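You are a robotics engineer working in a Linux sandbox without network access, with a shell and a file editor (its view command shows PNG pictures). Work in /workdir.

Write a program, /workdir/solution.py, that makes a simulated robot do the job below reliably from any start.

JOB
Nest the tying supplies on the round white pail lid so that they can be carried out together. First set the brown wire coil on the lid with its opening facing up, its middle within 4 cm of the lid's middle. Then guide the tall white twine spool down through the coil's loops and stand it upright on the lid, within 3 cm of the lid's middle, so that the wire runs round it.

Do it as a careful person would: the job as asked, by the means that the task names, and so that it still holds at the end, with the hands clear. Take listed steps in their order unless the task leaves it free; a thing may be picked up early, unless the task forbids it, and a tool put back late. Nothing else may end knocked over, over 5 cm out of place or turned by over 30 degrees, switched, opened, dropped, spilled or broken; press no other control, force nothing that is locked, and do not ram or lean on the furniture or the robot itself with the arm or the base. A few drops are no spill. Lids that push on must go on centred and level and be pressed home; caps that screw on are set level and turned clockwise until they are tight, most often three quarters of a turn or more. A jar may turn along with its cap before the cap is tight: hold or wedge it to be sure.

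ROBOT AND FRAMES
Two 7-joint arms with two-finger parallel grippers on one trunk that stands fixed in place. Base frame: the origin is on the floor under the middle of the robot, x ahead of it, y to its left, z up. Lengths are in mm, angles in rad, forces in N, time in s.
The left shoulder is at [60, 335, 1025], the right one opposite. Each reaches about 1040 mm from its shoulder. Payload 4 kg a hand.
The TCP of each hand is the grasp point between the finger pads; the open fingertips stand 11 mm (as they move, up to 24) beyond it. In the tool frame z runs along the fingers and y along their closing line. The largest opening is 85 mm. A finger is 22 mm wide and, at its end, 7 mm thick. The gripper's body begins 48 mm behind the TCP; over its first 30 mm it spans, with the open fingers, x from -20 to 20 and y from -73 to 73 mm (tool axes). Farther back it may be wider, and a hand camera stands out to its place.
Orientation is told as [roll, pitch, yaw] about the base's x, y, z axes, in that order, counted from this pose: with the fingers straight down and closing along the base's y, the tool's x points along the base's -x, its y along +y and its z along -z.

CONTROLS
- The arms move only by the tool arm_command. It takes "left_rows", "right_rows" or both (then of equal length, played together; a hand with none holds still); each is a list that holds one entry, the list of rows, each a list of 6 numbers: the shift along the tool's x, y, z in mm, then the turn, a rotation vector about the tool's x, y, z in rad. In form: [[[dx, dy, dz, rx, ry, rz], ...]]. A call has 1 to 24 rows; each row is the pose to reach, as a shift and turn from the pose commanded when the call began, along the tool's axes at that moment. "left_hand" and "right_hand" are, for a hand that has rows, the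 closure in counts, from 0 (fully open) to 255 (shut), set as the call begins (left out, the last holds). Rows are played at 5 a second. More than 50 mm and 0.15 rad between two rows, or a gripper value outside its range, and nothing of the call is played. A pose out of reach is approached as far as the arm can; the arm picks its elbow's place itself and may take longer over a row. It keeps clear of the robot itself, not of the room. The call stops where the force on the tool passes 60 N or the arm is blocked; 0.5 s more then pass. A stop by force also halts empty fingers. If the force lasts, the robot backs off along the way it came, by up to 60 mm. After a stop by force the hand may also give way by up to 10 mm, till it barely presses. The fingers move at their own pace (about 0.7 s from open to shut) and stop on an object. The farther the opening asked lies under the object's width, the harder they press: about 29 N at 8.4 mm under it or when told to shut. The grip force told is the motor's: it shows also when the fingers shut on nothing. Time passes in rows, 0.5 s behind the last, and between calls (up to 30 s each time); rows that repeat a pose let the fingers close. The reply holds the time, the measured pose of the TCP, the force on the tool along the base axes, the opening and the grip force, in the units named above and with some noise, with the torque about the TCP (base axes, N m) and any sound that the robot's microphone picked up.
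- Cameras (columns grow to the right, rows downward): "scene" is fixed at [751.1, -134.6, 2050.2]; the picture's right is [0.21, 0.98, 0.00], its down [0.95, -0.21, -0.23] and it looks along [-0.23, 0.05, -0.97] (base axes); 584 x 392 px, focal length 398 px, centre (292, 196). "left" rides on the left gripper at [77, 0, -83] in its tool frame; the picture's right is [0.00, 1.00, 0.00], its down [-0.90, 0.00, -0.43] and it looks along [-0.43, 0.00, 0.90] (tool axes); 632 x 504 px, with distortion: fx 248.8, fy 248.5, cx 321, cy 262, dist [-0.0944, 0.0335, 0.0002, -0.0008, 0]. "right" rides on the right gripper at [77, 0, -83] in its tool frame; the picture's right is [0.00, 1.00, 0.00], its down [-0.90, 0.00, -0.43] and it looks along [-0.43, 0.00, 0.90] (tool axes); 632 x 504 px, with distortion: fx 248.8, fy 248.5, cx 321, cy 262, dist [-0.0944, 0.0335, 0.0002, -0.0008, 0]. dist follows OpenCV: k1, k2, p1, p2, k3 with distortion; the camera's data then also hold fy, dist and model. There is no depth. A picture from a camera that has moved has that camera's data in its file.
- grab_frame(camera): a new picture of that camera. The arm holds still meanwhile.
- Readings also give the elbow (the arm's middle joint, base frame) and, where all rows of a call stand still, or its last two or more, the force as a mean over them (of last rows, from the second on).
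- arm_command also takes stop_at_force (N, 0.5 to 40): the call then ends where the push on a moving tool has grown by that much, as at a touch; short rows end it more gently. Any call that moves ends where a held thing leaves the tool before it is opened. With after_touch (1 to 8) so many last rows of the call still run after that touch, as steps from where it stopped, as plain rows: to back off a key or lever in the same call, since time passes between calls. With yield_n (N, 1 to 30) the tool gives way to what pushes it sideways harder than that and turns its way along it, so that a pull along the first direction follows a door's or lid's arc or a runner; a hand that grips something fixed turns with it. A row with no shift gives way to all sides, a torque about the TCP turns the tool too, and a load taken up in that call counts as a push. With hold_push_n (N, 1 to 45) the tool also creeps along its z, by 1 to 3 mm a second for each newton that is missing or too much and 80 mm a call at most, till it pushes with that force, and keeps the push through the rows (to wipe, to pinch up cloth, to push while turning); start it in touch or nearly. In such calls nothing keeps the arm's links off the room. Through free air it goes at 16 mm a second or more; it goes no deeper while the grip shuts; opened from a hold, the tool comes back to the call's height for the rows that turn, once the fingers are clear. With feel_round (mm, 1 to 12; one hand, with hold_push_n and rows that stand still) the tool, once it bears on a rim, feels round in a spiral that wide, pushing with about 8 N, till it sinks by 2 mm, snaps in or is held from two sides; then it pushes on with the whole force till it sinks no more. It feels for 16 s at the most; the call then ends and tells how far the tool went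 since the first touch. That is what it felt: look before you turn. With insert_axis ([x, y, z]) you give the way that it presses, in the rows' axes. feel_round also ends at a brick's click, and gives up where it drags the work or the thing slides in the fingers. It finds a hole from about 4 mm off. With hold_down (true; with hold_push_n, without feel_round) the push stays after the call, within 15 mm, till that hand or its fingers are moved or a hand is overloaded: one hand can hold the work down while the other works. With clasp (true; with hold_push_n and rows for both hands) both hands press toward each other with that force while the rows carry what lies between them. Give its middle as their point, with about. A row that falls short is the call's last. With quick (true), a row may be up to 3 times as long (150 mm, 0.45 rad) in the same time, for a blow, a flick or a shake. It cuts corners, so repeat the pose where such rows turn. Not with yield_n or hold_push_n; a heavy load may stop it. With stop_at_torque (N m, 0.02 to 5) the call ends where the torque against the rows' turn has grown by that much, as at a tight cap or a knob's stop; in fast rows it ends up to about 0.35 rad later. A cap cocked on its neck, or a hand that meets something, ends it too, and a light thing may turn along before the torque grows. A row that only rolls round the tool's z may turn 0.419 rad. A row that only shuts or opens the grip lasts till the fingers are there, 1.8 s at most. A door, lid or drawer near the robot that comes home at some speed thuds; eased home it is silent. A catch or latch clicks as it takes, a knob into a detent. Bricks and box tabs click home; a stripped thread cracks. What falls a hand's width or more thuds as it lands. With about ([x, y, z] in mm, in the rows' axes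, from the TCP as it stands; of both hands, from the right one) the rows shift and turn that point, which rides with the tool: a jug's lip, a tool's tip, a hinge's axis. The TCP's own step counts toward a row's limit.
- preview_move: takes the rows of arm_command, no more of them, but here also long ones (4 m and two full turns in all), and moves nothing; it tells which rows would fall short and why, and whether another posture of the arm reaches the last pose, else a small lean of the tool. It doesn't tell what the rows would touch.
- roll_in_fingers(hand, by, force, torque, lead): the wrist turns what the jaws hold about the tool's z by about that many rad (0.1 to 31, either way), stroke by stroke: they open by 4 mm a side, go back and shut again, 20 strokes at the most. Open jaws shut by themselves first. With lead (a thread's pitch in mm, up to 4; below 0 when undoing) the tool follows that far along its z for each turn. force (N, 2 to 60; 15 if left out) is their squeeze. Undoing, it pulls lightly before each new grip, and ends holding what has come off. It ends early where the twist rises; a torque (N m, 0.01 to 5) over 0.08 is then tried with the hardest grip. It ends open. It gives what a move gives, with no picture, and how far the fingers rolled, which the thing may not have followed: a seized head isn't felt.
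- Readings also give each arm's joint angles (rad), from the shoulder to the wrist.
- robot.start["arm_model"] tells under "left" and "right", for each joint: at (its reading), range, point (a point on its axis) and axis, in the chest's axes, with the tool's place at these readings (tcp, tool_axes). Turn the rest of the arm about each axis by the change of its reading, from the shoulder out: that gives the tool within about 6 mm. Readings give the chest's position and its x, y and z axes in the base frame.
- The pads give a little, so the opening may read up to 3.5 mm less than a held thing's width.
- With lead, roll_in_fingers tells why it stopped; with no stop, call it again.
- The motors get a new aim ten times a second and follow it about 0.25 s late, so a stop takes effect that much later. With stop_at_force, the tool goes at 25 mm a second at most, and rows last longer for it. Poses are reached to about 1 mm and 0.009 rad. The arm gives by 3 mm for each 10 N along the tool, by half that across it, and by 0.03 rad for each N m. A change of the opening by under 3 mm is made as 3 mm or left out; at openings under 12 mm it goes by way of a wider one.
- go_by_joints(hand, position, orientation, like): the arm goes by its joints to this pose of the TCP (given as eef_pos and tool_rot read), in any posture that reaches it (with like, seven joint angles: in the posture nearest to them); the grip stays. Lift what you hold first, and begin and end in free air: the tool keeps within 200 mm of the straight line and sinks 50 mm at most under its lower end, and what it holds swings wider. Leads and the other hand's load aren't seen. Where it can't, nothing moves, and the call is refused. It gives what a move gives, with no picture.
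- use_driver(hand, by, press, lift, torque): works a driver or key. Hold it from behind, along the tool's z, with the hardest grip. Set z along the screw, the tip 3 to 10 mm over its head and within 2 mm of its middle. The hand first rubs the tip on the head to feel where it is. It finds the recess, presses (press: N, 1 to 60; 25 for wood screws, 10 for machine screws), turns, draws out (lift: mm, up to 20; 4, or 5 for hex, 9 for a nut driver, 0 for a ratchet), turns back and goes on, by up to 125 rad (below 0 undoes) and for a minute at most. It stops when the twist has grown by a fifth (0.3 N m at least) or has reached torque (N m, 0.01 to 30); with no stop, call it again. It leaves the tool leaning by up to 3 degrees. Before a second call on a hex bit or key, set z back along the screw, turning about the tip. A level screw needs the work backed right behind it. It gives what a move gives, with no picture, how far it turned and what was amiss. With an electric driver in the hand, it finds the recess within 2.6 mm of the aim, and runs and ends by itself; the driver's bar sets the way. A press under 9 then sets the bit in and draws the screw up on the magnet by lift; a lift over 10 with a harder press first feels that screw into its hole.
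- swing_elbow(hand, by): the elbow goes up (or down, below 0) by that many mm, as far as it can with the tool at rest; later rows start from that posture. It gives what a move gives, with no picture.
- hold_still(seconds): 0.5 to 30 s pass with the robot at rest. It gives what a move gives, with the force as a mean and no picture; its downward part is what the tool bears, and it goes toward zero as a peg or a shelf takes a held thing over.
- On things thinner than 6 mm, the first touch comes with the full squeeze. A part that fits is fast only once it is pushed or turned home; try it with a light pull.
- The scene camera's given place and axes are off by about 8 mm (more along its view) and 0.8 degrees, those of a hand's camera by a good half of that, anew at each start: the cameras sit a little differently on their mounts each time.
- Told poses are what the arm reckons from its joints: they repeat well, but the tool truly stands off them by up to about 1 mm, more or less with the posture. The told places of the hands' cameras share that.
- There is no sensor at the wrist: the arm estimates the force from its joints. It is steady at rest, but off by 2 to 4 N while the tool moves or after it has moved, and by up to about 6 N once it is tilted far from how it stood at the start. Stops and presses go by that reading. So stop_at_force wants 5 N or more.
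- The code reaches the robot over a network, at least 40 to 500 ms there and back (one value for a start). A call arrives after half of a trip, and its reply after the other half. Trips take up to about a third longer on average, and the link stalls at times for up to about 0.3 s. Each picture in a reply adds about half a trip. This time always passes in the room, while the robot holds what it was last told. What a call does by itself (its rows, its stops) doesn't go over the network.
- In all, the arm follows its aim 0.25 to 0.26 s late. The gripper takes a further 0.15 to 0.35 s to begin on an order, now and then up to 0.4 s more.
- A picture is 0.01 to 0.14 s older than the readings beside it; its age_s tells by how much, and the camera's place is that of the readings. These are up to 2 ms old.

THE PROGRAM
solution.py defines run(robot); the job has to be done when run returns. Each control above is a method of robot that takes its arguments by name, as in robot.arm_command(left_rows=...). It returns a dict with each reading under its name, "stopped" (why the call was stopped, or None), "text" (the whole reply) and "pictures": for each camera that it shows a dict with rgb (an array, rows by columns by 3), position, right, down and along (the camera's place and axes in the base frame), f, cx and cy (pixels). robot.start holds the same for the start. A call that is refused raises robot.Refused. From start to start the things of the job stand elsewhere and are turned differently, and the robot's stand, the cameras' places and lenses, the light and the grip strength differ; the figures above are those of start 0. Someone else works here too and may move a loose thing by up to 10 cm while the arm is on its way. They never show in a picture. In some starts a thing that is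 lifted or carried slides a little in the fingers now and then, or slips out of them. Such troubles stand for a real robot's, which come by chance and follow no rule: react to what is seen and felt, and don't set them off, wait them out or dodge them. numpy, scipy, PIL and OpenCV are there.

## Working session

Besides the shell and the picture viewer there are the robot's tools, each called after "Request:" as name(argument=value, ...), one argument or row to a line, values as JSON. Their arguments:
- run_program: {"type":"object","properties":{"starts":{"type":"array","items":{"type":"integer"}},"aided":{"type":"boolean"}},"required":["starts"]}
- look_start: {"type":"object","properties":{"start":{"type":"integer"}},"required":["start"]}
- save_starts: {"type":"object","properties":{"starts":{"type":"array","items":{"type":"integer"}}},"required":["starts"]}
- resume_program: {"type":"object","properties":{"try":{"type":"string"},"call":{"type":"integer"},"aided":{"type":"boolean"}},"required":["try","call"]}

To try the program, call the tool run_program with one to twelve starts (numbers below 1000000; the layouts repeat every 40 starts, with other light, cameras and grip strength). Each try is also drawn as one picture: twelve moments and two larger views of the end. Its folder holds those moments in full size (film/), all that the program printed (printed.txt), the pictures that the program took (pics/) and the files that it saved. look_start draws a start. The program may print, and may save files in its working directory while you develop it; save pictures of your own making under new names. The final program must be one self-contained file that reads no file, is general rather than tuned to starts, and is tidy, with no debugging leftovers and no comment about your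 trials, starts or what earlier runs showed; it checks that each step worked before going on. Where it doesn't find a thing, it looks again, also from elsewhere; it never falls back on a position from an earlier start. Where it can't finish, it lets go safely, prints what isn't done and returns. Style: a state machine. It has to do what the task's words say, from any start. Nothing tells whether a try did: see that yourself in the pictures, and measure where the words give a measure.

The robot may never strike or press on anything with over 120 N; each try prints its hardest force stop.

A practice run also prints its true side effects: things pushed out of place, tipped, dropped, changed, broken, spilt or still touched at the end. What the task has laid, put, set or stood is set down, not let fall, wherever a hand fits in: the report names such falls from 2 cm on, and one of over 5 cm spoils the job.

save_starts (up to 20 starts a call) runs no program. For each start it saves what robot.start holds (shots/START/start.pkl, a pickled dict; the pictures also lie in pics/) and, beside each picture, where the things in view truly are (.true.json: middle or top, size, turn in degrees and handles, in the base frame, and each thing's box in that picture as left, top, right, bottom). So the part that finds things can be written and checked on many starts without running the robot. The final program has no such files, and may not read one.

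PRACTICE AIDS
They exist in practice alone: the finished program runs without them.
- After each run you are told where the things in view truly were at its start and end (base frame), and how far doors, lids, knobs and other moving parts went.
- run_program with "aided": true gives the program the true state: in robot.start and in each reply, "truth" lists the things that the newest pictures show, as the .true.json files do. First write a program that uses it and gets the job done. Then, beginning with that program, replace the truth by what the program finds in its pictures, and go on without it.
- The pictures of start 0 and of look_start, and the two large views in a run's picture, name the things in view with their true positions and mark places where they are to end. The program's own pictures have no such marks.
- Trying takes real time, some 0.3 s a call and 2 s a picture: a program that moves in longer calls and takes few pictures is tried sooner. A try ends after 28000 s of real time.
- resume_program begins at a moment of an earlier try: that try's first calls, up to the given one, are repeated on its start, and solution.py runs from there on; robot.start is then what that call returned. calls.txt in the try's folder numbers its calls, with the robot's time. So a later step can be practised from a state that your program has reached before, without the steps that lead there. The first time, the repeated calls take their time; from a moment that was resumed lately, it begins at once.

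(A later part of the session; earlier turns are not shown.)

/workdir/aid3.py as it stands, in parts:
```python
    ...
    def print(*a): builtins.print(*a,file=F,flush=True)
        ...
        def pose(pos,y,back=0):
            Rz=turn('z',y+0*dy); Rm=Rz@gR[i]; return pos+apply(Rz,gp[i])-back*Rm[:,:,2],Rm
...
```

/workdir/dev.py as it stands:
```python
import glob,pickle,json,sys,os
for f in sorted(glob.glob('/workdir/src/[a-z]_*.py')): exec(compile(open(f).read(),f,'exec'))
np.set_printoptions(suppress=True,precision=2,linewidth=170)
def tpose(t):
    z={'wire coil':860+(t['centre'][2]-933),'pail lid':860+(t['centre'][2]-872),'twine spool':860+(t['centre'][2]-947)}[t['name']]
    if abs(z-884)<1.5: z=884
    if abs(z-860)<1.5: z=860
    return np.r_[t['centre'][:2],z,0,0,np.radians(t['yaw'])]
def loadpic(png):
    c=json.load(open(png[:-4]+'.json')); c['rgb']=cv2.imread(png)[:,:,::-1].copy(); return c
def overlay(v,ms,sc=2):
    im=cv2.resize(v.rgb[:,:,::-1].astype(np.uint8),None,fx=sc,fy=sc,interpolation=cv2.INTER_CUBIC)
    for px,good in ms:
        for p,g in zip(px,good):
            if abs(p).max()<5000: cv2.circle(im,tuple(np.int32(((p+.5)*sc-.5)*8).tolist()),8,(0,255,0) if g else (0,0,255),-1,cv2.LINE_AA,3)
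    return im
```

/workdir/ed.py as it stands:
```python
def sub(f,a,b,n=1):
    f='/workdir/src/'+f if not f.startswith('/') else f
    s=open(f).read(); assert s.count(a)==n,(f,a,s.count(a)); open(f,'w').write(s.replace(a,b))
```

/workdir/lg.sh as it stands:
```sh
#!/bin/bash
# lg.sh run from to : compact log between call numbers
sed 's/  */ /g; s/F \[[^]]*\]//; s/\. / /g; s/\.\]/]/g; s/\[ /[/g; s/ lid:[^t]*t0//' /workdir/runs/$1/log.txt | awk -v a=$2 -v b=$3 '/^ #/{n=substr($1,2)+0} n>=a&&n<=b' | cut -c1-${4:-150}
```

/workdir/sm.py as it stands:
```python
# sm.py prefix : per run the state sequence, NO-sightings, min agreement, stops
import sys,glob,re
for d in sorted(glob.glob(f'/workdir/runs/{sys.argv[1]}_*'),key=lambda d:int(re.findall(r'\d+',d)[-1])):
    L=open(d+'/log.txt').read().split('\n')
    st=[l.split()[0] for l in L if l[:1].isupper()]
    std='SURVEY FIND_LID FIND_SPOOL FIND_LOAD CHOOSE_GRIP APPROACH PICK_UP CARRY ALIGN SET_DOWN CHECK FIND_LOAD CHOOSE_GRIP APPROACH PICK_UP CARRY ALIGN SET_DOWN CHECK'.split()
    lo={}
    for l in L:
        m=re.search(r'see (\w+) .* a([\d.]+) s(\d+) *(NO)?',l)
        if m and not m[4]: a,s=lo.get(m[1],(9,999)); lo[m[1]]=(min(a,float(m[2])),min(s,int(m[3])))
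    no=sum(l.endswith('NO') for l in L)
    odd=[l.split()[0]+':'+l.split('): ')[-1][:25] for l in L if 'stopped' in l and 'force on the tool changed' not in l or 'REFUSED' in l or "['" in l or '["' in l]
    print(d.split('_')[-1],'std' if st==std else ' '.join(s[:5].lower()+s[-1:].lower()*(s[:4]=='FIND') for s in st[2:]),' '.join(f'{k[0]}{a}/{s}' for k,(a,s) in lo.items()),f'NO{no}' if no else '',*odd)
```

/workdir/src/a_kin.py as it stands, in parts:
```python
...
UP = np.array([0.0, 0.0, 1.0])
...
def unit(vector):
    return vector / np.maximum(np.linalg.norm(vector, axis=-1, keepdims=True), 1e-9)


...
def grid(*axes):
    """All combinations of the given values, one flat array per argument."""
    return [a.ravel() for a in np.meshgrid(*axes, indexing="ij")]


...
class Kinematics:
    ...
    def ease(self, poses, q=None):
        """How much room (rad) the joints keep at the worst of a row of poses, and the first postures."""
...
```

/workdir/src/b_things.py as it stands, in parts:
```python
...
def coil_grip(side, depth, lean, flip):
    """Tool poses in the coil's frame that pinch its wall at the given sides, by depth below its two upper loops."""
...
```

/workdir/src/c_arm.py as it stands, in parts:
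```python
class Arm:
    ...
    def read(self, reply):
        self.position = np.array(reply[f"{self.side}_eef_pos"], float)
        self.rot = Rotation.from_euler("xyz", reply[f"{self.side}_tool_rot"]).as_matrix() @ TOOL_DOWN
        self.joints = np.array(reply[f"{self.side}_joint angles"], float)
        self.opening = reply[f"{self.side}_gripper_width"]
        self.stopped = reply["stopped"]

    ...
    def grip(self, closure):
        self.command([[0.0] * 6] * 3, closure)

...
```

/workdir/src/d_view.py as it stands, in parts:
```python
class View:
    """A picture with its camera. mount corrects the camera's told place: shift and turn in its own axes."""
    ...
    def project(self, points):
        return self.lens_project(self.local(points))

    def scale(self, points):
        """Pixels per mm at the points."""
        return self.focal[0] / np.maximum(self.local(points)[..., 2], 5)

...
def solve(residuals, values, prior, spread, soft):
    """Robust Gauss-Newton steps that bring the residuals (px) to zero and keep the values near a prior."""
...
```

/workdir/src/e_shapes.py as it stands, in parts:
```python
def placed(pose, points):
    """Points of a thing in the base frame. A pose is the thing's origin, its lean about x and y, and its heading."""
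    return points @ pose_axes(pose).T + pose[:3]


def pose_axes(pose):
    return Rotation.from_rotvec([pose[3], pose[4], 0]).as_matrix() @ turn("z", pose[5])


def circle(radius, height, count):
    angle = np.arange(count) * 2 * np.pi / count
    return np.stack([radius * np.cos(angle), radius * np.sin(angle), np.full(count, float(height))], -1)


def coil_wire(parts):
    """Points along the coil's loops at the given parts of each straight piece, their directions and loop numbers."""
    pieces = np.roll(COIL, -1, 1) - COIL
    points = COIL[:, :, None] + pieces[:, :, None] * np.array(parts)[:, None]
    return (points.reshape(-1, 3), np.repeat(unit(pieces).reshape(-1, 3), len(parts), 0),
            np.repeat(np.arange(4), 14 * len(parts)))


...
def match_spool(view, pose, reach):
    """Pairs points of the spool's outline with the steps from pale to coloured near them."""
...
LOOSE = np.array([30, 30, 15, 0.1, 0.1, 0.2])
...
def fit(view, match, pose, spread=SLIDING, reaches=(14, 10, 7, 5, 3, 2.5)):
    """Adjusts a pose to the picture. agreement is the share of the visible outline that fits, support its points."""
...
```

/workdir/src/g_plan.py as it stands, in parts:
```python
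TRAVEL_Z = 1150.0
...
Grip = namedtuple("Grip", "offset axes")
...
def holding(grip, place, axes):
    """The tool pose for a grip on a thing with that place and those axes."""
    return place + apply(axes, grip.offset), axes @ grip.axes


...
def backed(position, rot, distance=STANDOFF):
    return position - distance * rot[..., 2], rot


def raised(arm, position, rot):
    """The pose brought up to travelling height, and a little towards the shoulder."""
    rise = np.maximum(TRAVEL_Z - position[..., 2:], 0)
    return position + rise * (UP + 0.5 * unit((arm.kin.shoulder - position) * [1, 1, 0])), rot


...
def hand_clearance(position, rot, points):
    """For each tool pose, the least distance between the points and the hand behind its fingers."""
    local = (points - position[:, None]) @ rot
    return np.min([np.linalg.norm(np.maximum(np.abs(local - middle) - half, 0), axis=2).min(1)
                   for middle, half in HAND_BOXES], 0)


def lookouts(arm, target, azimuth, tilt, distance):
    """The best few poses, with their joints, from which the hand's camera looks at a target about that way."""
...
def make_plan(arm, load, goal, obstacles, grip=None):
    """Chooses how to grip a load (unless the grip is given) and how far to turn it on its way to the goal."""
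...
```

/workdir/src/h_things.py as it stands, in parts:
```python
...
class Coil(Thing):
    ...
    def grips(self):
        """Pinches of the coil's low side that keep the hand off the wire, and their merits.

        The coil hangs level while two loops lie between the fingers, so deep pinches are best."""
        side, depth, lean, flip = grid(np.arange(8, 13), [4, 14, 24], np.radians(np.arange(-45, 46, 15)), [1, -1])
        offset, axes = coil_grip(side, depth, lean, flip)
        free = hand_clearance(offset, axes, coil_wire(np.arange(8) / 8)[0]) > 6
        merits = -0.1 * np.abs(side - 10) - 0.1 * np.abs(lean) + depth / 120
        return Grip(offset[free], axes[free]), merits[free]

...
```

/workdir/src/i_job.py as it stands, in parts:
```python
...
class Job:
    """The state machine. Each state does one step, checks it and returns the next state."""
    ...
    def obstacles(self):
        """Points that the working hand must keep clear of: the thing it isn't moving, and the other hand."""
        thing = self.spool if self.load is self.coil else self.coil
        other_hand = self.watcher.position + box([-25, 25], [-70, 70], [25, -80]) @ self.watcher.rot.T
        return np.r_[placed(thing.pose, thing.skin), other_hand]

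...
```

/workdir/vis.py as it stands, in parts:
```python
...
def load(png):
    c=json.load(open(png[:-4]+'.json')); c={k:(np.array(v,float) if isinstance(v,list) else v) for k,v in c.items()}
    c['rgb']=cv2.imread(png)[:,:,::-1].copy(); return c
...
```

```bash
cd /workdir; python3 sm.py 013; echo; ./lg.sh 013_start0 1 30 150; echo; ./lg.sh 013_start24 30 52 150
```

```text
start0 find_l find_d choos give_ l0.96/86 s1.0/90 c0.99/163 
start3 std l0.8/56 s0.97/60 c0.93/54 
start19 std l0.96/52 s0.72/51 c0.88/49 
start22 std l0.9/54 s0.96/59 c0.89/59 
start24 find_l find_d choos appro pick_ carry align set_d check find_d choos appro pick_ carry recov find_d give_ l0.91/55 s0.96/86 c0.94/63 NO14 #40:the held thing left the t
start25 std l0.82/50 s1.0/70 c0.9/71 
start26 find_l find_d choos appro pick_ carry align set_d check find_d choos appro pick_ recov find_d choos appro pick_ carry align set_d check l0.81/53 s0.92/64 c0.94/60  #38:the held thing left the t
start27 find_l find_d choos appro pick_ carry align set_d check find_d choos appro pick_ recov find_d choos appro pick_ recov find_d choos appro pick_ carry align set_d check l0.83/44 s0.8/56 c0.87/48  #37:the held thing left the t #51:the held thing left the t
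start28 std l0.96/53 s0.94/62 c0.94/63 
start29 std l0.9/49 s0.95/58 c0.96/67 
start44 std l0.92/53 s0.97/62 c0.92/76 
start53 find_l find_d choos appro pick_ carry align set_d check find_d choos appro pick_ recov find_d choos appro pick_ carry align set_d check l0.92/54 s0.98/63 c0.94/77  #37:the held thing left the t

 #1 go_by left t5 [540.2 294.2 1126 ] w 85.2  
 #2 look left coil:[759 -362 933] y66 t0 spool:[545 413 947] y-122 t0
 see lid (650,17,860 l0 h0) a0.96 s86 
FIND_SPOOL coil right
 #3 go_by left t12 [369.4 378.6 1125.7] w 85.2  
 #4 look left coil:[759 -362 933] y66 t0 spool:[545 413 947] y-122 t0
 see spool (546,413,862 l0 h-0) a1.00 s90 
FIND_LOAD coil right
 #5 arm_c right t13 [295.9 -539.3 1150.1] w 85.2  
 #6 go_by right t21 [544.8 -352 1134.5] w 85.2  
 #7 look right coil:[759 -362 933] y66 t0 spool:[545 413 947] y-122 t0
 see coil (761,-361,861 l0 h67) a0.99 s163 
CHOOSE_GRIP coil right
 #8 go_by left t28 [540.9 297.1 1125.9] w 85.2  
 plan None
 #9 go_by right t35 [540.8 -263.3 1125.8] w 85.2  
 plan None
GIVE_UP coil left

 #30 look left coil:[415 137 957] y-83 t0 spool:[455 593 947] y164 t0
 see spool (455,592,862 l0 h0) a1.00 s90 
CHOOSE_GRIP spool right
 plan (array([0., 0., 137]), array([0.4, -0.3, -0.9]), 0, array([-1.2, 0.2, -0.2, 1.4, -0.5, 1.5, 1.6]))
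APPROACH spool left
 #31 go_by left t114 [385.1 607.1 1149.6] w 85.2  
 #32 arm_c left t116 [403.2 622 1102.6] w 85.2  
 #33 look left coil:[415 137 957] y-83 t0 spool:[455 593 947] y164 t0
 see spool (455,594,861 l0 h0) a0.96 s86 
 #34 arm_c left t118 [428.6 608.4 1050 ] w 85.2  
 #35 look left coil:[415 137 957] y-83 t0 spool:[455 593 947] y164 t0
 see spool (454,594,862 l0 h0) a0.98 s88 
 #36 arm_c left t121 [453.8 594.6 999.3] w 85.2  
PICK_UP spool left
 #37 arm_c left t123 [454.2 594.4 999.8] w 79.5  
 #38 arm_c left t126 [454.9 594.6 1197.9] w 79.5  
CARRY spool left
 #39 look right coil:[415 137 957] y-83 t0 spool:[456 594 1145] y164 t0
 see lid (413,133,859 l0 h0) a0.99 s72 
 plan (array([0., 0., 137]), array([0.4, -0.3, -0.9]), 0, array([-1 , 0.3, -0.2, 1.2, -0.5, 1.6, 1.4]))
 #40 arm_c left t130 [428.8 306.6 1198.1] w 35.1  stopped in row 13 (left hand): the held thing left the tool; the commanded ['heard: thud']
RECOVER spool left
 #41 arm_c left t138 [428.7 306.5 1024.5] w 0.0  
 #42 arm_c left t139 [429 306.5 1023.8] w 0.0  stopped in row 3 (left hand): the force on the tool changed by as much as w 
 #43 arm_c left t141 [428.6 306.5 1023.9] w 85.2  
 #44 arm_c left t144 [376.6 337.5 1128 ] w 85.2  
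FIND_LOAD spool left
 #45 go_by left t148 [288.5 315.5 1153.5] w 85.2  
 #46 look left coil:[415 137 957] y-83 t0 spool:[462 450 900] y163 t90
 see spool (361,198,884 l0 h-0) a1.00 s35 NO
 #47 go_by left t155 [299.3 430.2 1125.6] w 85.2  
 #48 look left coil:[415 137 957] y-83 t0 spool:[462 450 900] y163 t90
 see spool (379,217,884 l0 h0) a0.89 s24 NO
 #49 go_by left t161 [310.3 348.5 1140.7] w 85.2  
 #50 look left coil:[415 137 957] y-83 t0 spool:[462 450 900] y163 t90
 see spool (417,209,860 l0 h-0) a1.00 s25 NO
 #51 go_by right t168 [326.9 -38.2 1133.7] w 84.9  
 #52 look right coil:[415 137 957] y-83 t0 spool:[462 450 900] y163 t90
 see spool (416,67,860 l0 h-0) a1.00 s35 NO
```

```bash
cd /workdir && for s in 26 27 53; do echo == $s; grep -A5 -E "^PICK_UP spool" runs/013_start$s/log.txt | sed 's/  */ /g' | cut -c1-170; done; cat slide.py; python3 slide.py 013; python3 slide.py 012
```

```text
== 26
PICK_UP spool left
 #37 arm_c left t104 [478.3 365.8 998.4] w 79.9 F [ 0.9 -1.5 3.7] 
 #38 arm_c left t107 [ 478.7 366.5 1140.8] w 21.6 F [ 1.8 -1.9 1.1] stopped in row 10 (left hand): the held thing left the tool; the commanded ['heard: thud']
RECOVER spool left
 #39 arm_c left t111 [ 478.8 366.2 1061. ] w 0.0 F [ 1.4 -1.6 0.6] stopped in row 10 (left hand): the force on the tool changed by as much as 
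 #40 arm_c left t113 [ 479.2 366.3 1061. ] w 0.0 F [ 1.8 -0.3 -0.4] stopped in row 2 (left hand): the force on the tool changed by as much as w 
--
PICK_UP spool left
 #51 arm_c left t137 [475.9 363.5 998.2] w 79.2 F [ 0.2 -2.9 2.8] 
 #52 arm_c left t140 [ 476.8 364. 1198.2] w 79.2 F [ 1. -1.3 -1.8] 
CARRY spool left
 #53 look right coil:[467. 51. 957.] y78 t0 lid:[468. 46. 872.] y30 t0 spool:[ 478. 364. 1147.] y-43 t0
 see lid (468,43,861 l0 h0) a0.99 s68 
== 27
PICK_UP spool left
 #36 arm_c left t114 [357.6 240.1 995.8] w 80.1 F [ 0.9 0.1 -1. ] 
 #37 arm_c left t116 [ 357. 240.5 1084.7] w 35.6 F [ 0.7 0. -1. ] stopped in row 6 (left hand): the held thing left the tool; the commanded p 
RECOVER spool left
 #38 arm_c left t118 [ 357.9 240.3 1061.5] w 0.0 F [ 1.5 -0.2 -0.2] stopped in row 5 (left hand): the force on the tool changed by as much as w 
 #39 arm_c left t120 [ 357.6 240.4 1061.5] w 0.0 F [ 0.4 -0.9 0.3] stopped in row 2 (left hand): the force on the tool changed by as much as w 
--
PICK_UP spool left
 #50 arm_c left t152 [355.8 246. 997.8] w 80.1 F [ 1.2 2.3 -1.3] 
 #51 arm_c left t155 [ 355.4 246. 1074. ] w 0.0 F [ 0.8 3.2 -1.4] stopped in row 6 (left hand): the held thing left the tool; the commanded p 
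RECOVER spool left
 #52 arm_c left t157 [ 355.3 246.1 1074. ] w 85.1 F [ 0.1 2.1 -1. ] 
 #53 arm_c left t160 [ 340.3 304.4 1177.9] w 85.1 F [ 0.9 1.2 -2.4] 
--
PICK_UP spool left
 #62 arm_c left t176 [356.8 246.3 997.6] w 80.1 F [ 0.2 1.4 -1.3] 
 #63 arm_c left t180 [ 356.4 246.6 1198.2] w 80.1 F [ 0.4 1.9 -3.8] 
CARRY spool left
 #64 look right coil:[414. -33. 957.] y-68 t0 lid:[415. -34. 872.] y26 t0 spool:[ 356. 245. 1148.] y178 t0
 see lid (412,-35,861 l0 h0) a1.00 s68 
== 53
PICK_UP spool left
 #36 arm_c left t110 [454.3 462.5 997.4] w 80.0 F [-1.3 -1.4 -0.2] 
 #37 arm_c left t112 [ 453.8 462.3 1098.5] w 0.0 F [-0.8 0.9 -1.7] stopped in row 7 (left hand): the held thing left the tool; the commanded p 
RECOVER spool left
 #38 arm_c left t114 [ 454.1 462.2 1098.6] w 85.2 F [ 0.1 1.4 -2.4] 
 #39 arm_c left t116 [ 415.2 395.2 1191. ] w 85.2 F [-0.8 0.4 -1.7] 
--
PICK_UP spool left
 #48 arm_c left t136 [451.1 462.5 997.9] w 80.0 F [-0.3 0. -1.8] 
 #49 arm_c left t139 [ 451.6 462.7 1197.7] w 79.6 F [-0.6 0.6 -3.6] 
CARRY spool left
 #50 look right coil:[433. 197. 957.] y-86 t0 lid:[434. 196. 872.] y-95 t0 spool:[ 453. 464. 1147.] y72 t0
 see lid (432,192,860 l0 h0) a0.99 s67 
import sys,glob,re,pickle,numpy as np
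np.set_printoptions(suppress=True,precision=0)
for d in sorted(glob.glob(f'/workdir/runs/{sys.argv[1]}_*'),key=lambda d:int(re.findall(r'\d+',d)[-1])):
    out=[]; ref={}
    for r in pickle.load(open(d+'/tr.pkl','rb')):
        for (p,R,o) in ((*r['tool'],r['opening']),r['other']):
            for n,t in r['truth'].items():
                c=np.array(t['centre'])
                if n=='coil' and 3<o<9 or n=='spool' and 50<o<84 and np.linalg.norm(c-p)<120:
                    out.append(f"{n[0]}{c[2]-p[2]:.0f}/t{t['tilt']}/{o}")
    print(d.split('_')[-1],*out)
start0
start3 c14/t1/4.4 c15/t0/4.4 s-52/t0/79.2 s-51/t0/79.2
start19 c23/t1/4.8 c24/t1/4.8 c24/t1/4.8 s-49/t0/79.6 s-49/t1/79.6
start22 c23/t1/5.0 c24/t1/5.3 s-51/t0/79.2 s-50/t0/79.2
start24 c23/t1/4.8 c24/t1/4.8 s-53/t0/79.5
start25 c24/t1/4.9 c25/t0/4.9 s-50/t1/79.1 s-49/t1/79.1
start26 c25/t1/4.7 c25/t0/4.7 s-51/t0/79.2 s-51/t0/79.2
start27 c18/t1/4.5 c13/t3/4.5 s-50/t0/80.1 s-51/t0/80.1
start28 c23/t1/4.8 c24/t0/4.8 s-51/t0/79.2 s-51/t0/79.2
start29 c21/t1/4.8 c22/t1/4.8 s-50/t0/79.6 s-50/t1/79.6
start44 c22/t1/4.8 c23/t0/4.8 s-50/t0/79.7 s-50/t0/79.7
start53 c22/t1/4.8 c12/t4/4.4 s-51/t0/79.6 s-50/t0/79.6
start10 c23/t1/4.8 c24/t1/4.8 s-51/t1/79.7 s-54/t0/78.7
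start12 c24/t1/4.8 c25/t1/4.8 s-50/t0/79.9 s-50/t0/79.9
start14 c21/t1/4.9 c24/t1/4.9 s-50/t0/79.1 s-56/t1/78.8
start15 c21/t1/4.9 c12/t4/4.3 s-49/t1/79.9 s-49/t1/79.9
start16 c22/t1/5.0 c23/t1/5.3 s-55/t0/78.9 s-60/t0/78.9
start17 c24/t1/4.9 c25/t1/4.9 c24/t1/4.9 c24/t1/4.9 s-48/t0/80.0 s-47/t0/80.0
start18 c23/t1/4.8 c24/t0/4.8 s-49/t0/80.1 s-49/t0/80.1
start19
start20 c24/t1/4.8 c23/t0/4.8 s-51/t1/79.6 s-50/t0/79.6
start21 c25/t1/4.7 c25/t0/4.7 s-49/t0/79.2 s-50/t1/79.2
start22 c21/t1/5.0 c24/t0/5.3 s-50/t1/79.2 s-50/t0/79.2
start23 c22/t1/4.7 c23/t1/4.7 s-50/t1/79.2 s-50/t0/79.2
```

View /workdir/runs/013_start24/film.png

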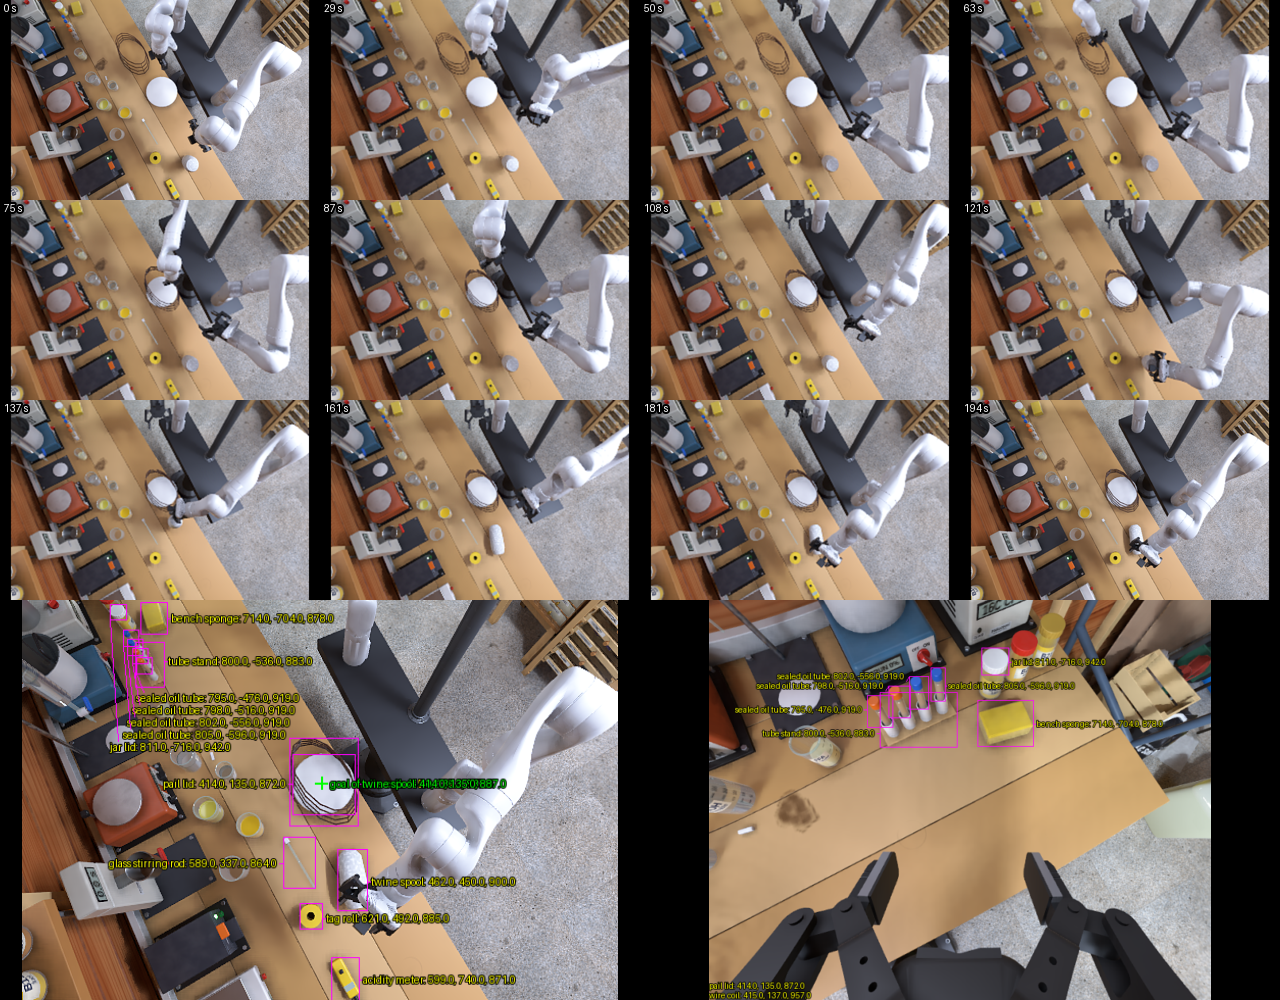

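```bash
cd /workdir
python3 - <<'E'
import pickle,numpy as np,cv2
exec(open('dev.py').read())
TR=pickle.load(open('runs/013_start24/tr.pkl','rb'))
ims=[]
for r in TR:
    if r['n']>44 and 'spool' in r['truth']:
        v=View(r['pic'],r['mount']); c=np.array(r['truth']['spool']['centre']); p=v.project(c); s=v.scale(c)
        if 20<p[0]<612 and 20<p[1]<484:
            print(r['n'],r['cam'],p,s)
            h=int(130*s); im=cv2.getRectSubPix(v.rgb[:,:,::-1].astype(np.uint8),(2*h,2*h),tuple(map(float,p)))
            im=cv2.resize(im,(400,400),interpolation=cv2.INTER_CUBIC); cv2.putText(im,str(r['n']),(5,390),0,.8,(0,255,0),2); ims.append(im)
print(TR[-1]['truth'].get('spool'))
ims=ims[:6]
while len(ims)%3: ims.append(ims[0]*0)
cv2.imwrite('a.png',np.vstack([np.hstack(ims[k:k+3]) for k in range(0,len(ims),3)]))
E
cat ev3.py
```

```text
46 left [221.7  157.49] 0.7191802639768008
48 left [232.76 227.24] 0.7263730185630216
50 left [260.85 176.85] 0.7123043132615685
52 right [195.05  58.67] 0.5866412519580094
54 left [249.96 332.48] 0.7362568238767118
56 left [411.17 238.79] 0.7301813042605412
58 right [ 72.83 183.4 ] 0.6479563685356178
60 left [356.91 367.  ] 0.7544826972201837
{'name': 'twine spool', 'centre': [462.0, 450.0, 900.0], 'size': [80.0, 80.0, 175.0], 'yaw': 163.0, 'tilt': 90, 'foot_top_z': [854.0, 946.0]}
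exec(open('dev.py').read())
import time
class FR: pass
ims=[]
for s in map(int,sys.argv[1:]):
    st=pickle.load(open(f'shots/{s}/start.pkl','rb')); rb=FR(); rb.start=st
    T={t['name']:t for t in json.load(open(f'shots/{s}/pics/000_scene.true.json'))['things']}
    J=Job(rb); J.lid.pose=tpose(T['pail lid']); J.coil.pose=tpose(T['wire coil']); J.spool.pose=tpose(T['twine spool'])
    t0=time.time(); out=[]
    z0=(round(J.left.position[2]),round(J.right.position[2]))
    for h in (J.left,J.right):
        L=lookouts(h,J.lid.middle+60*UP,-1.2*h.outward,.87,430); h.position,h.rot,h.joints=L[0]
        out.append(f"{apart(h.position,J.lid.pose):.0f}/{h.position[2]:.0f}/{np.degrees(np.arctan2(h.rot[1,2],h.rot[0,2])):.0f}")
    J.worker=J.right; p=make_plan(J.right,J.coil,J.lid.middle,J.obstacles())
    v=View(st['pictures']['scene']); im=v.rgb[:,:,::-1].astype(np.uint8).copy()
    if p is None: print(s,'NO COIL PLAN'); continue
    for pl,ax in route(J.coil.pose,J.lid.middle,J.coil.carry_z,p.swing): cv2.polylines(im,[v.project(pl+COIL[0]@ax.T).astype(np.int32)],True,(255,0,0),1)
    ims.append(im)
    h=J.coil.pose[5]+p.swing; out.append(f"coil grip {p.grip.offset.round()} z {p.grip.axes[:,2]} swing {np.degrees(p.swing):.0f} end {np.degrees(wrap(h)):.0f}")
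    J.coil.pose=np.r_[J.lid.middle,0,0,h]; J.load=J.spool; J.worker=J.left
    p=make_plan(J.left,J.spool,J.lid.middle,J.obstacles())
    z=(pose_axes(J.spool.pose)@p.grip.axes)[:,2]; out.append(f"spool az {np.degrees(np.arctan2(z[1],z[0])):.0f} tilt {np.degrees(np.arccos(-z[2])):.0f} swing {np.degrees(p.swing):.0f}")
    print(s,z0,*out,round(time.time()-t0,1))
while len(ims)%4: ims.append(ims[0]*0)
cv2.imwrite('a.png',np.vstack([np.hstack([i[100:] for i in ims[k:k+4]]) for k in range(0,len(ims),4)]))
```

View /workdir/a.png

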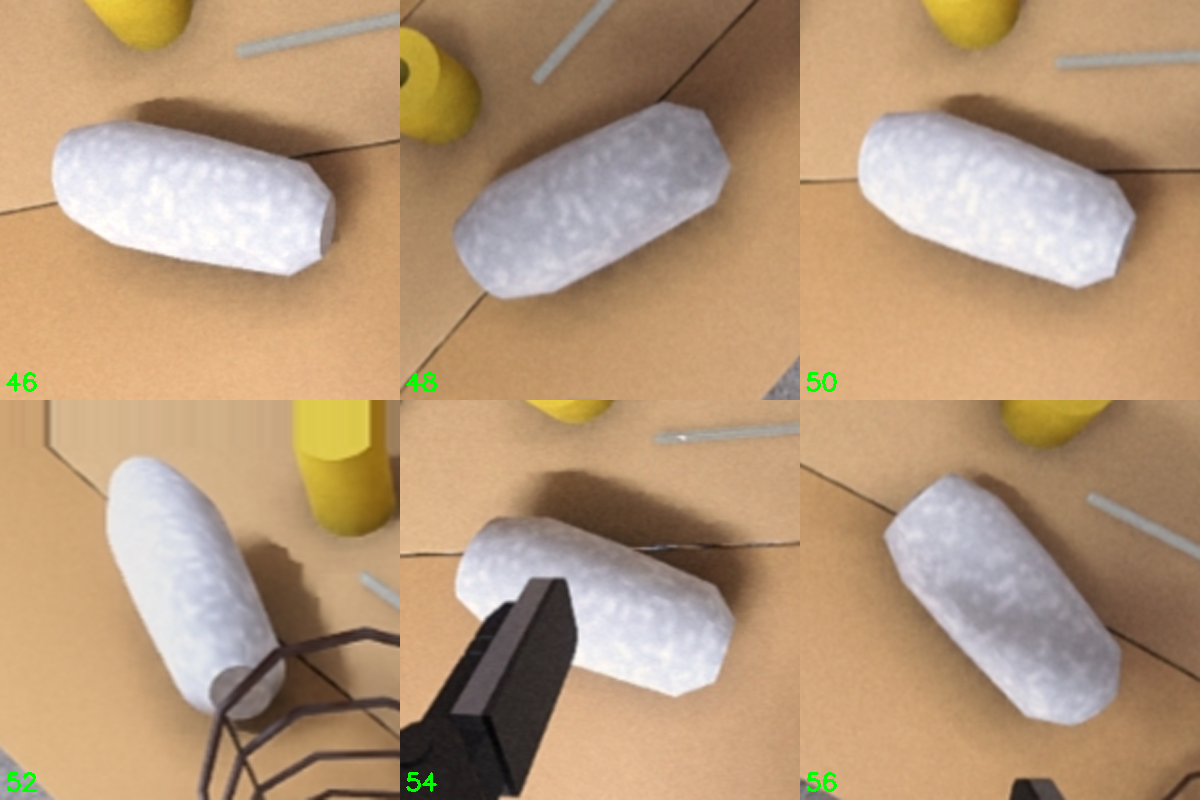

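```bash
cd /workdir && cat > t5.py <<'E'
exec(open('dev.py').read())
TR=pickle.load(open('runs/013_start24/tr.pkl','rb'))
rs=[r for r in TR if r['n'] in (46,48,50,54,56,60,58)]
def lying(c,az):
    d=np.array([np.cos(az),np.sin(az),0]); rv=np.cross(UP,d)*np.pi/2
    return np.r_[np.array(c)-87.5*d,rv[:2],0]
def mkv(r):
    v=View(r['pic'],r['mount']); v.usable=r['usable'].astype(np.float32); return v
vs=[mkv(r) for r in rs]
c=[462,450,900.]
pts=[]
for v in vs:
    for az in (73,-107):
        f=fit(v,match_spool,lying(c,np.radians(az)),LOOSE)
        print(az,(placed(f.pose,87.5*UP)-c).round(1),pose_axes(f.pose)[:,2],f"{f.agreement:.2f} {f.support}",end=' | ')
    print()
# silhouettes -> profile
import itertools
P=np.array([(20,0),(38,18),(40,88),(39.5,140),(29,170),(10,175)],float)
poses=[lying(c,np.radians(73)) for v in vs]
for it in range(6):
    SPOOL_PROFILE=[tuple(p) for p in P]
    poses=[fit(v,match_spool,p,LOOSE,(6,4,3)).pose for v,p in zip(vs,poses)]
    ms=[match_spool(v,p,4) for v,p in zip(vs,poses)]
    def res(x):
        skin=np.concatenate([circle(r,h,48) for r,h in x.reshape(-1,2)]); o=[]
        for v,p,(pt,fo,no,g,s) in zip(vs,poses,ms):
            o.append((v.project(placed(p,skin))@no[g].T).max(0)-(fo*no).sum(1)[g])
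        return np.concatenate(o)
    sp=np.full((len(P),2),5.); sp[0,1]=sp[-1,1]=.01; sp[2,0]=.01
    P=solve(res,P.ravel(),P.ravel(),sp.ravel(),.7).reshape(-1,2); print(P.ravel().round(1),np.abs(res(P.ravel())).mean())
SPOOL_PROFILE=[tuple(p) for p in P]
for v in vs:
    for az in (73,-107):
        f=fit(v,match_spool,lying(c,np.radians(az)),LOOSE)
        print(az,(placed(f.pose,87.5*UP)-c).round(1),pose_axes(f.pose)[:,2],f"{f.agreement:.2f} {f.support}",end=' | ')
    print()
E
python3 t5.py
```

```text
73 [-2.2 -2.5  5. ] [ 0.28  0.96 -0.01] 0.97 87 | -107 [-0.6  3.6  6.6] [-0.29 -0.96  0.01] 0.57 51 | 
73 [-1.3  0.9  5.4] [ 0.3   0.95 -0.05] 0.94 85 | -107 [-0.3  0.3  2.6] [-0.19 -0.95 -0.25] 0.73 66 | 
73 [-1.6 -0.8  4.3] [ 0.29  0.96 -0.05] 0.90 81 | -107 [-0.4  0.5  1.8] [-0.26 -0.95 -0.14] 0.61 55 | 
73 [-1.4 -0.7  4.6] [ 0.27  0.96 -0.03] 0.95 69 | -107 [-0.8 -1.5  2.5] [-0.35 -0.92 -0.21] 0.70 51 | 
73 [-2.1 -1.1  5.7] [ 0.3   0.95 -0.05] 0.97 87 | -107 [-3.3 -2.3  8.1] [-0.21 -0.95 -0.22] 0.67 60 | 
73 [-2.3 -1.4  0.5] [0.3  0.96 0.02] 0.90 81 | -107 [-1.9 10.  -3.3] [-0.27 -0.96 -0.07] 0.61 55 | 
73 [-2.2 -2.5  4. ] [ 0.28  0.96 -0.03] 0.89 76 | -107 [-1.9 -4.5 10.7] [-0.3  -0.91 -0.28] 0.74 64 | 
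[ 19.7  -0.   36.8  20.7  40.   98.6  39.7 139.2  28.6 170.1   7.5 175. ] 0.4015640002333768
[ 20.    0.   36.4  20.9  40.   97.   39.7 139.8  28.6 170.1   2.2 175. ] 0.26396878722355743
[ 19.7   0.   36.1  20.2  40.   95.   39.7 138.9  29.  169.8  -1.4 175. ] 0.2184783232007868
[ 19.8   0.   36.1  20.7  40.   93.6  39.6 139.   29.3 169.5  -0.9 175. ] 0.22278155671690755
[ 19.6   0.   35.9  20.2  40.   93.6  39.6 139.1  29.5 169.3   0.9 175. ] 0.2024392183048235
[ 19.5   0.   35.7  19.9  40.   93.6  39.6 139.7  29.6 169.2   0.1 175. ] 0.20334002473610066
73 [-2.1 -1.4  5.8] [ 0.28  0.96 -0.01] 1.00 90 | -107 [0.  2.1 2.1] [-0.28 -0.96 -0.03] 0.56 50 | 
73 [-1.4  1.3  6.2] [ 0.28  0.96 -0.01] 1.00 90 | -107 [-0.5 -0.8  2.2] [-0.18 -0.95 -0.26] 0.78 70 | 
73 [-1.8 -0.7  5.7] [ 0.28  0.96 -0.02] 0.94 85 | -107 [-0.  -1.9 -2.2] [-0.22 -0.94 -0.25] 0.54 49 | 
73 [-1.  -0.6  6.3] [ 0.28  0.96 -0.02] 1.00 73 | -107 [-1.6 -2.2  1.2] [-0.35 -0.92 -0.21] 0.77 56 | 
73 [-1.8  0.2  5.9] [ 0.29  0.96 -0.02] 1.00 90 | -107 [-4.2 -3.1  9.5] [-0.19 -0.95 -0.24] 0.74 67 | 
73 [-1.  -1.7  3. ] [0.29 0.96 0.  ] 1.00 90 | -107 [-0.1  0.9  3.5] [-0.27 -0.96 -0.06] 0.64 58 | 
73 [-1.5 -0.8  5.9] [0.29 0.96 0.03] 0.91 78 | -107 [-2.7 -6.  11. ] [-0.3  -0.91 -0.29] 0.75 67 | 
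```

```bash
cd /workdir && cat > t6.py <<'E'
exec(open('dev.py').read())
class FR: pass
def job(s):
    st=pickle.load(open(f'shots/{s}/start.pkl','rb')); rb=FR(); rb.start=st
    T={t['name']:t for t in json.load(open(f'shots/{s}/pics/000_scene.true.json'))['things']}
    J=Job(rb); J.lid.pose=tpose(T['pail lid']); J.coil.pose=tpose(T['wire coil']); J.spool.pose=tpose(T['twine spool'])
    for h in (J.left,J.right):
        h.position,h.rot,h.joints=lookouts(h,J.lid.middle+60*UP,-1.2*h.outward,.87,430)[0]
    return J,T
if __name__=='__main__':
  for s in range(30):
    J,T=job(s); print(s,'coil',J.coil.pose[:2],round(np.degrees(J.coil.pose[5])),'lid',J.lid.pose[:2],'spool',J.spool.pose[:2],J.right.kin.shoulder.round())
  J,T=job(0); arm=J.right; load=J.coil; load.pose=np.r_[761,-361,860,0,0,np.radians(67)]
  side, depth, lean, flip = grid(np.arange(7, 14), [4, 14, 24], np.radians(np.arange(-60, 61, 15)), [1, -1])
  offset, axes = coil_grip(side, depth, lean, flip); cl=hand_clearance(offset, axes, coil_wire(np.arange(8) / 8)[0])
  taken=holding(Grip(offset,axes),load.pose[:3],pose_axes(load.pose))
  r1=arm.kin.ease([taken])[0]; r2=arm.kin.ease([backed(*taken),taken])[0]; r3=arm.kin.ease([raised(arm,*backed(*taken)),backed(*taken),taken])[0]
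  for i in np.argsort(-r3+100*(cl<3))[:16]: print(side[i],depth[i],round(np.degrees(lean[i])),flip[i],cl[i].round(),r1[i].round(2),r2[i].round(2),r3[i].round(2))
E
python3 t6.py
```

```text
0 coil [ 759. -362.] 66 lid [649.  17.] spool [545. 413.] [  60. -330. 1025.]
1 coil [ 631. -417.] -32 lid [600. 112.] spool [658. 391.] [  60. -330. 1025.]
2 coil [ 694. -447.] -114 lid [560.   5.] spool [462. 472.] [  60. -330. 1025.]
3 coil [ 738. -463.] -55 lid [711.  45.] spool [636. 476.] [  60. -330. 1025.]
4 coil [ 483. -446.] -143 lid [524.  -3.] spool [568. 405.] [  60. -330. 1025.]
5 coil [ 466. -408.] 125 lid [410. -24.] spool [432. 308.] [  60. -330. 1025.]
6 coil [ 418. -441.] -144 lid [426.  35.] spool [423. 510.] [  60. -330. 1025.]
7 coil [ 460. -533.] 23 lid [403. -38.] spool [375. 289.] [  60. -330. 1025.]
8 coil [ 480. -267.] 70 lid [427. 227.] spool [662. 405.] [  60. -330. 1025.]
9 coil [ 491. -344.] -80 lid [479.  18.] spool [615. 436.] [  60. -330. 1025.]
10 coil [ 525. -434.] 108 lid [396.  38.] spool [492. 462.] [  60. -330. 1025.]
11 coil [ 575. -488.] -35 lid [507. -52.] spool [398. 305.] [  60. -330. 1025.]
12 coil [ 505. -466.] -177 lid [472. 193.] spool [470. 405.] [  60. -330. 1025.]
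13 coil [ 419. -110.] -86 lid [434. 196.] spool [456. 463.] [  60. -330. 1025.]
14 coil [ 452. -318.] -57 lid [452.  87.] spool [555. 424.] [  60. -330. 1025.]
15 coil [ 535. -413.] -65 lid [450. 235.] spool [474. 466.] [  60. -330. 1025.]
16 coil [ 498. -236.] -109 lid [403.  66.] spool [380. 465.] [  60. -330. 1025.]
17 coil [ 502. -456.] -80 lid [441. -57.] spool [515. 380.] [  60. -330. 1025.]
18 coil [ 487. -486.] -44 lid [418.   7.] spool [434. 220.] [  60. -330. 1025.]
19 coil [ 446. -539.] 165 lid [509. -85.] spool [430. 209.] [  60. -330. 1025.]
20 coil [ 608. -494.] 120 lid [612.  32.] spool [641. 487.] [  60. -330. 1025.]
21 coil [ 716. -439.] 39 lid [638.  -8.] spool [673. 477.] [  60. -330. 1025.]
22 coil [ 540. -410.] -123 lid [494. -45.] spool [535. 404.] [  60. -330. 1025.]
23 coil [ 422. -299.] -152 lid [449.  28.] spool [561. 307.] [  60. -330. 1025.]
24 coil [ 481. -183.] -83 lid [414. 135.] spool [455. 593.] [  60. -330. 1025.]
25 coil [ 489. -423.] -96 lid [497.  31.] spool [489. 251.] [  60. -330. 1025.]
26 coil [ 568. -422.] 63 lid [468.  46.] spool [479. 366.] [  60. -330. 1025.]
27 coil [ 457. -443.] -69 lid [414. -34.] spool [360. 240.] [  60. -330. 1025.]
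28 coil [ 488. -416.] 95 lid [ 492. -110.] spool [541. 501.] [  60. -330. 1025.]
29 coil [ 500. -424.] 88 lid [418.  74.] spool [390. 465.] [  60. -330. 1025.]
9 4 30 -1 6.0 0.59 0.55 0.48
7 4 30 1 6.0 0.77 0.65 0.48
9 4 30 1 6.0 0.59 0.55 0.48
7 4 30 -1 6.0 0.08 0.08 0.07
10 14 30 1 7.0 0.22 0.07 0.04
10 4 30 -1 7.0 0.21 0.03 -0.03
10 4 30 1 16.0 0.21 0.03 -0.03
9 24 15 -1 7.0 0.32 0.12 -0.14
9 24 15 1 7.0 0.32 0.11 -0.14
13 4 -30 1 6.0 0.28 0.1 -0.15
13 4 -30 -1 6.0 0.28 0.1 -0.16
9 4 15 1 26.0 0.28 -0.05 -0.68
9 4 15 -1 23.0 0.28 -0.04 -0.68
9 14 15 1 16.0 0.3 0.05 -0.7
9 14 15 -1 15.0 0.3 0.05 -0.7
10 24 15 -1 6.0 -0.08 -0.72 -0.75
```

```bash
cd /workdir && python3 - <<'E'
from ed import sub
sub('g_plan.py','''    """The pose brought up to travelling height, and a little towards the shoulder."""
    rise = np.maximum(TRAVEL_Z - position[..., 2:], 0)
    return position + rise * (UP + 0.5 * unit((arm.kin.shoulder - position) * [1, 1, 0])), rot
''','''    """The pose brought up to travelling height and towards the shoulder. Far out, the wrist leans back as well."""
    rise = np.maximum(TRAVEL_Z - position[..., 2:], 0)
    inward = (arm.kin.shoulder - position + arm.kin.wrist_length * rot[..., 2]) * [1, 1, 0]
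    lean = np.clip((np.linalg.norm(inward, axis=-1, keepdims=True) - 650) / 300, 0, 0.45)
    leant = Rotation.from_rotvec(lean * np.cross(UP, unit(inward))).as_matrix() @ rot
    return position + rise * (UP + 0.5 * unit(inward)), leant
''')
sub('h_things.py','''        free = hand_clearance(offset, axes, coil_wire(np.arange(8) / 8)[0]) > 6
        merits = -0.1 * np.abs(side - 10) - 0.1 * np.abs(lean) + depth / 120
''','''        clearance = hand_clearance(offset, axes, coil_wire(np.arange(8) / 8)[0])
        merits = -0.1 * np.abs(side - 10) - 0.1 * np.abs(lean) + depth / 120 + np.minimum(clearance - 6, 0) / 20
        free = clearance > 4
''')
E
cat > t7.py <<'E'
exec(open('t6.py').read().split("if __name__")[0])
from multiprocessing import Pool
J,T=job(0)
def one(a):
    x,y,h,lx,ly=a
    J.coil.pose=np.r_[x,y,860,0,0,np.radians(h)]; J.lid.pose=np.r_[lx,ly,860,0,0,0]; J.spool.pose=np.r_[lx,ly+400,860,0,0,0]
    hd=J.left; hd.position,hd.rot,hd.joints=lookouts(hd,J.lid.middle+60*UP,-1.2*hd.outward,.87,430)[0]
    p=make_plan(J.right,J.coil,J.lid.middle,J.obstacles())
    if p is None: return '-'
    o=p.grip.offset[2]; return 'D' if o<53 else 'M' if o<65 else 's'
if __name__=='__main__':
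  with Pool(os.cpu_count()) as P:
    for x,y,lx,ly in [(400,-100,400,230),(380,-550,400,-50),(700,-480,620,50),(760,-400,700,100),(760,-500,720,230),(820,-450,760,0)]:
        print(x,y,lx,ly,''.join(P.map(one,[(x,y,h,lx,ly) for h in range(0,360,15)])))
E
nproc; time OMP_NUM_THREADS=1 python3 t7.py
```

```text
2
400 -100 400 230 DDDDDDDDDDDDDDDDDDDDDDDD
380 -550 400 -50 DDDDDDDDDDDDDDDDDDDDDDDD
700 -480 620 50 DDDDDDDDDDDDDDDDDMMMMDDD
760 -400 700 100 MMMMss-sMMMMMMMMMMMsMMMM
760 -500 720 230 s---------ssssssssssssss
820 -450 760 0 MMMs----sMMMMMMMMMsssMMM
real	1m40.537s
user	2m59.681s
sys	0m12.054s
```

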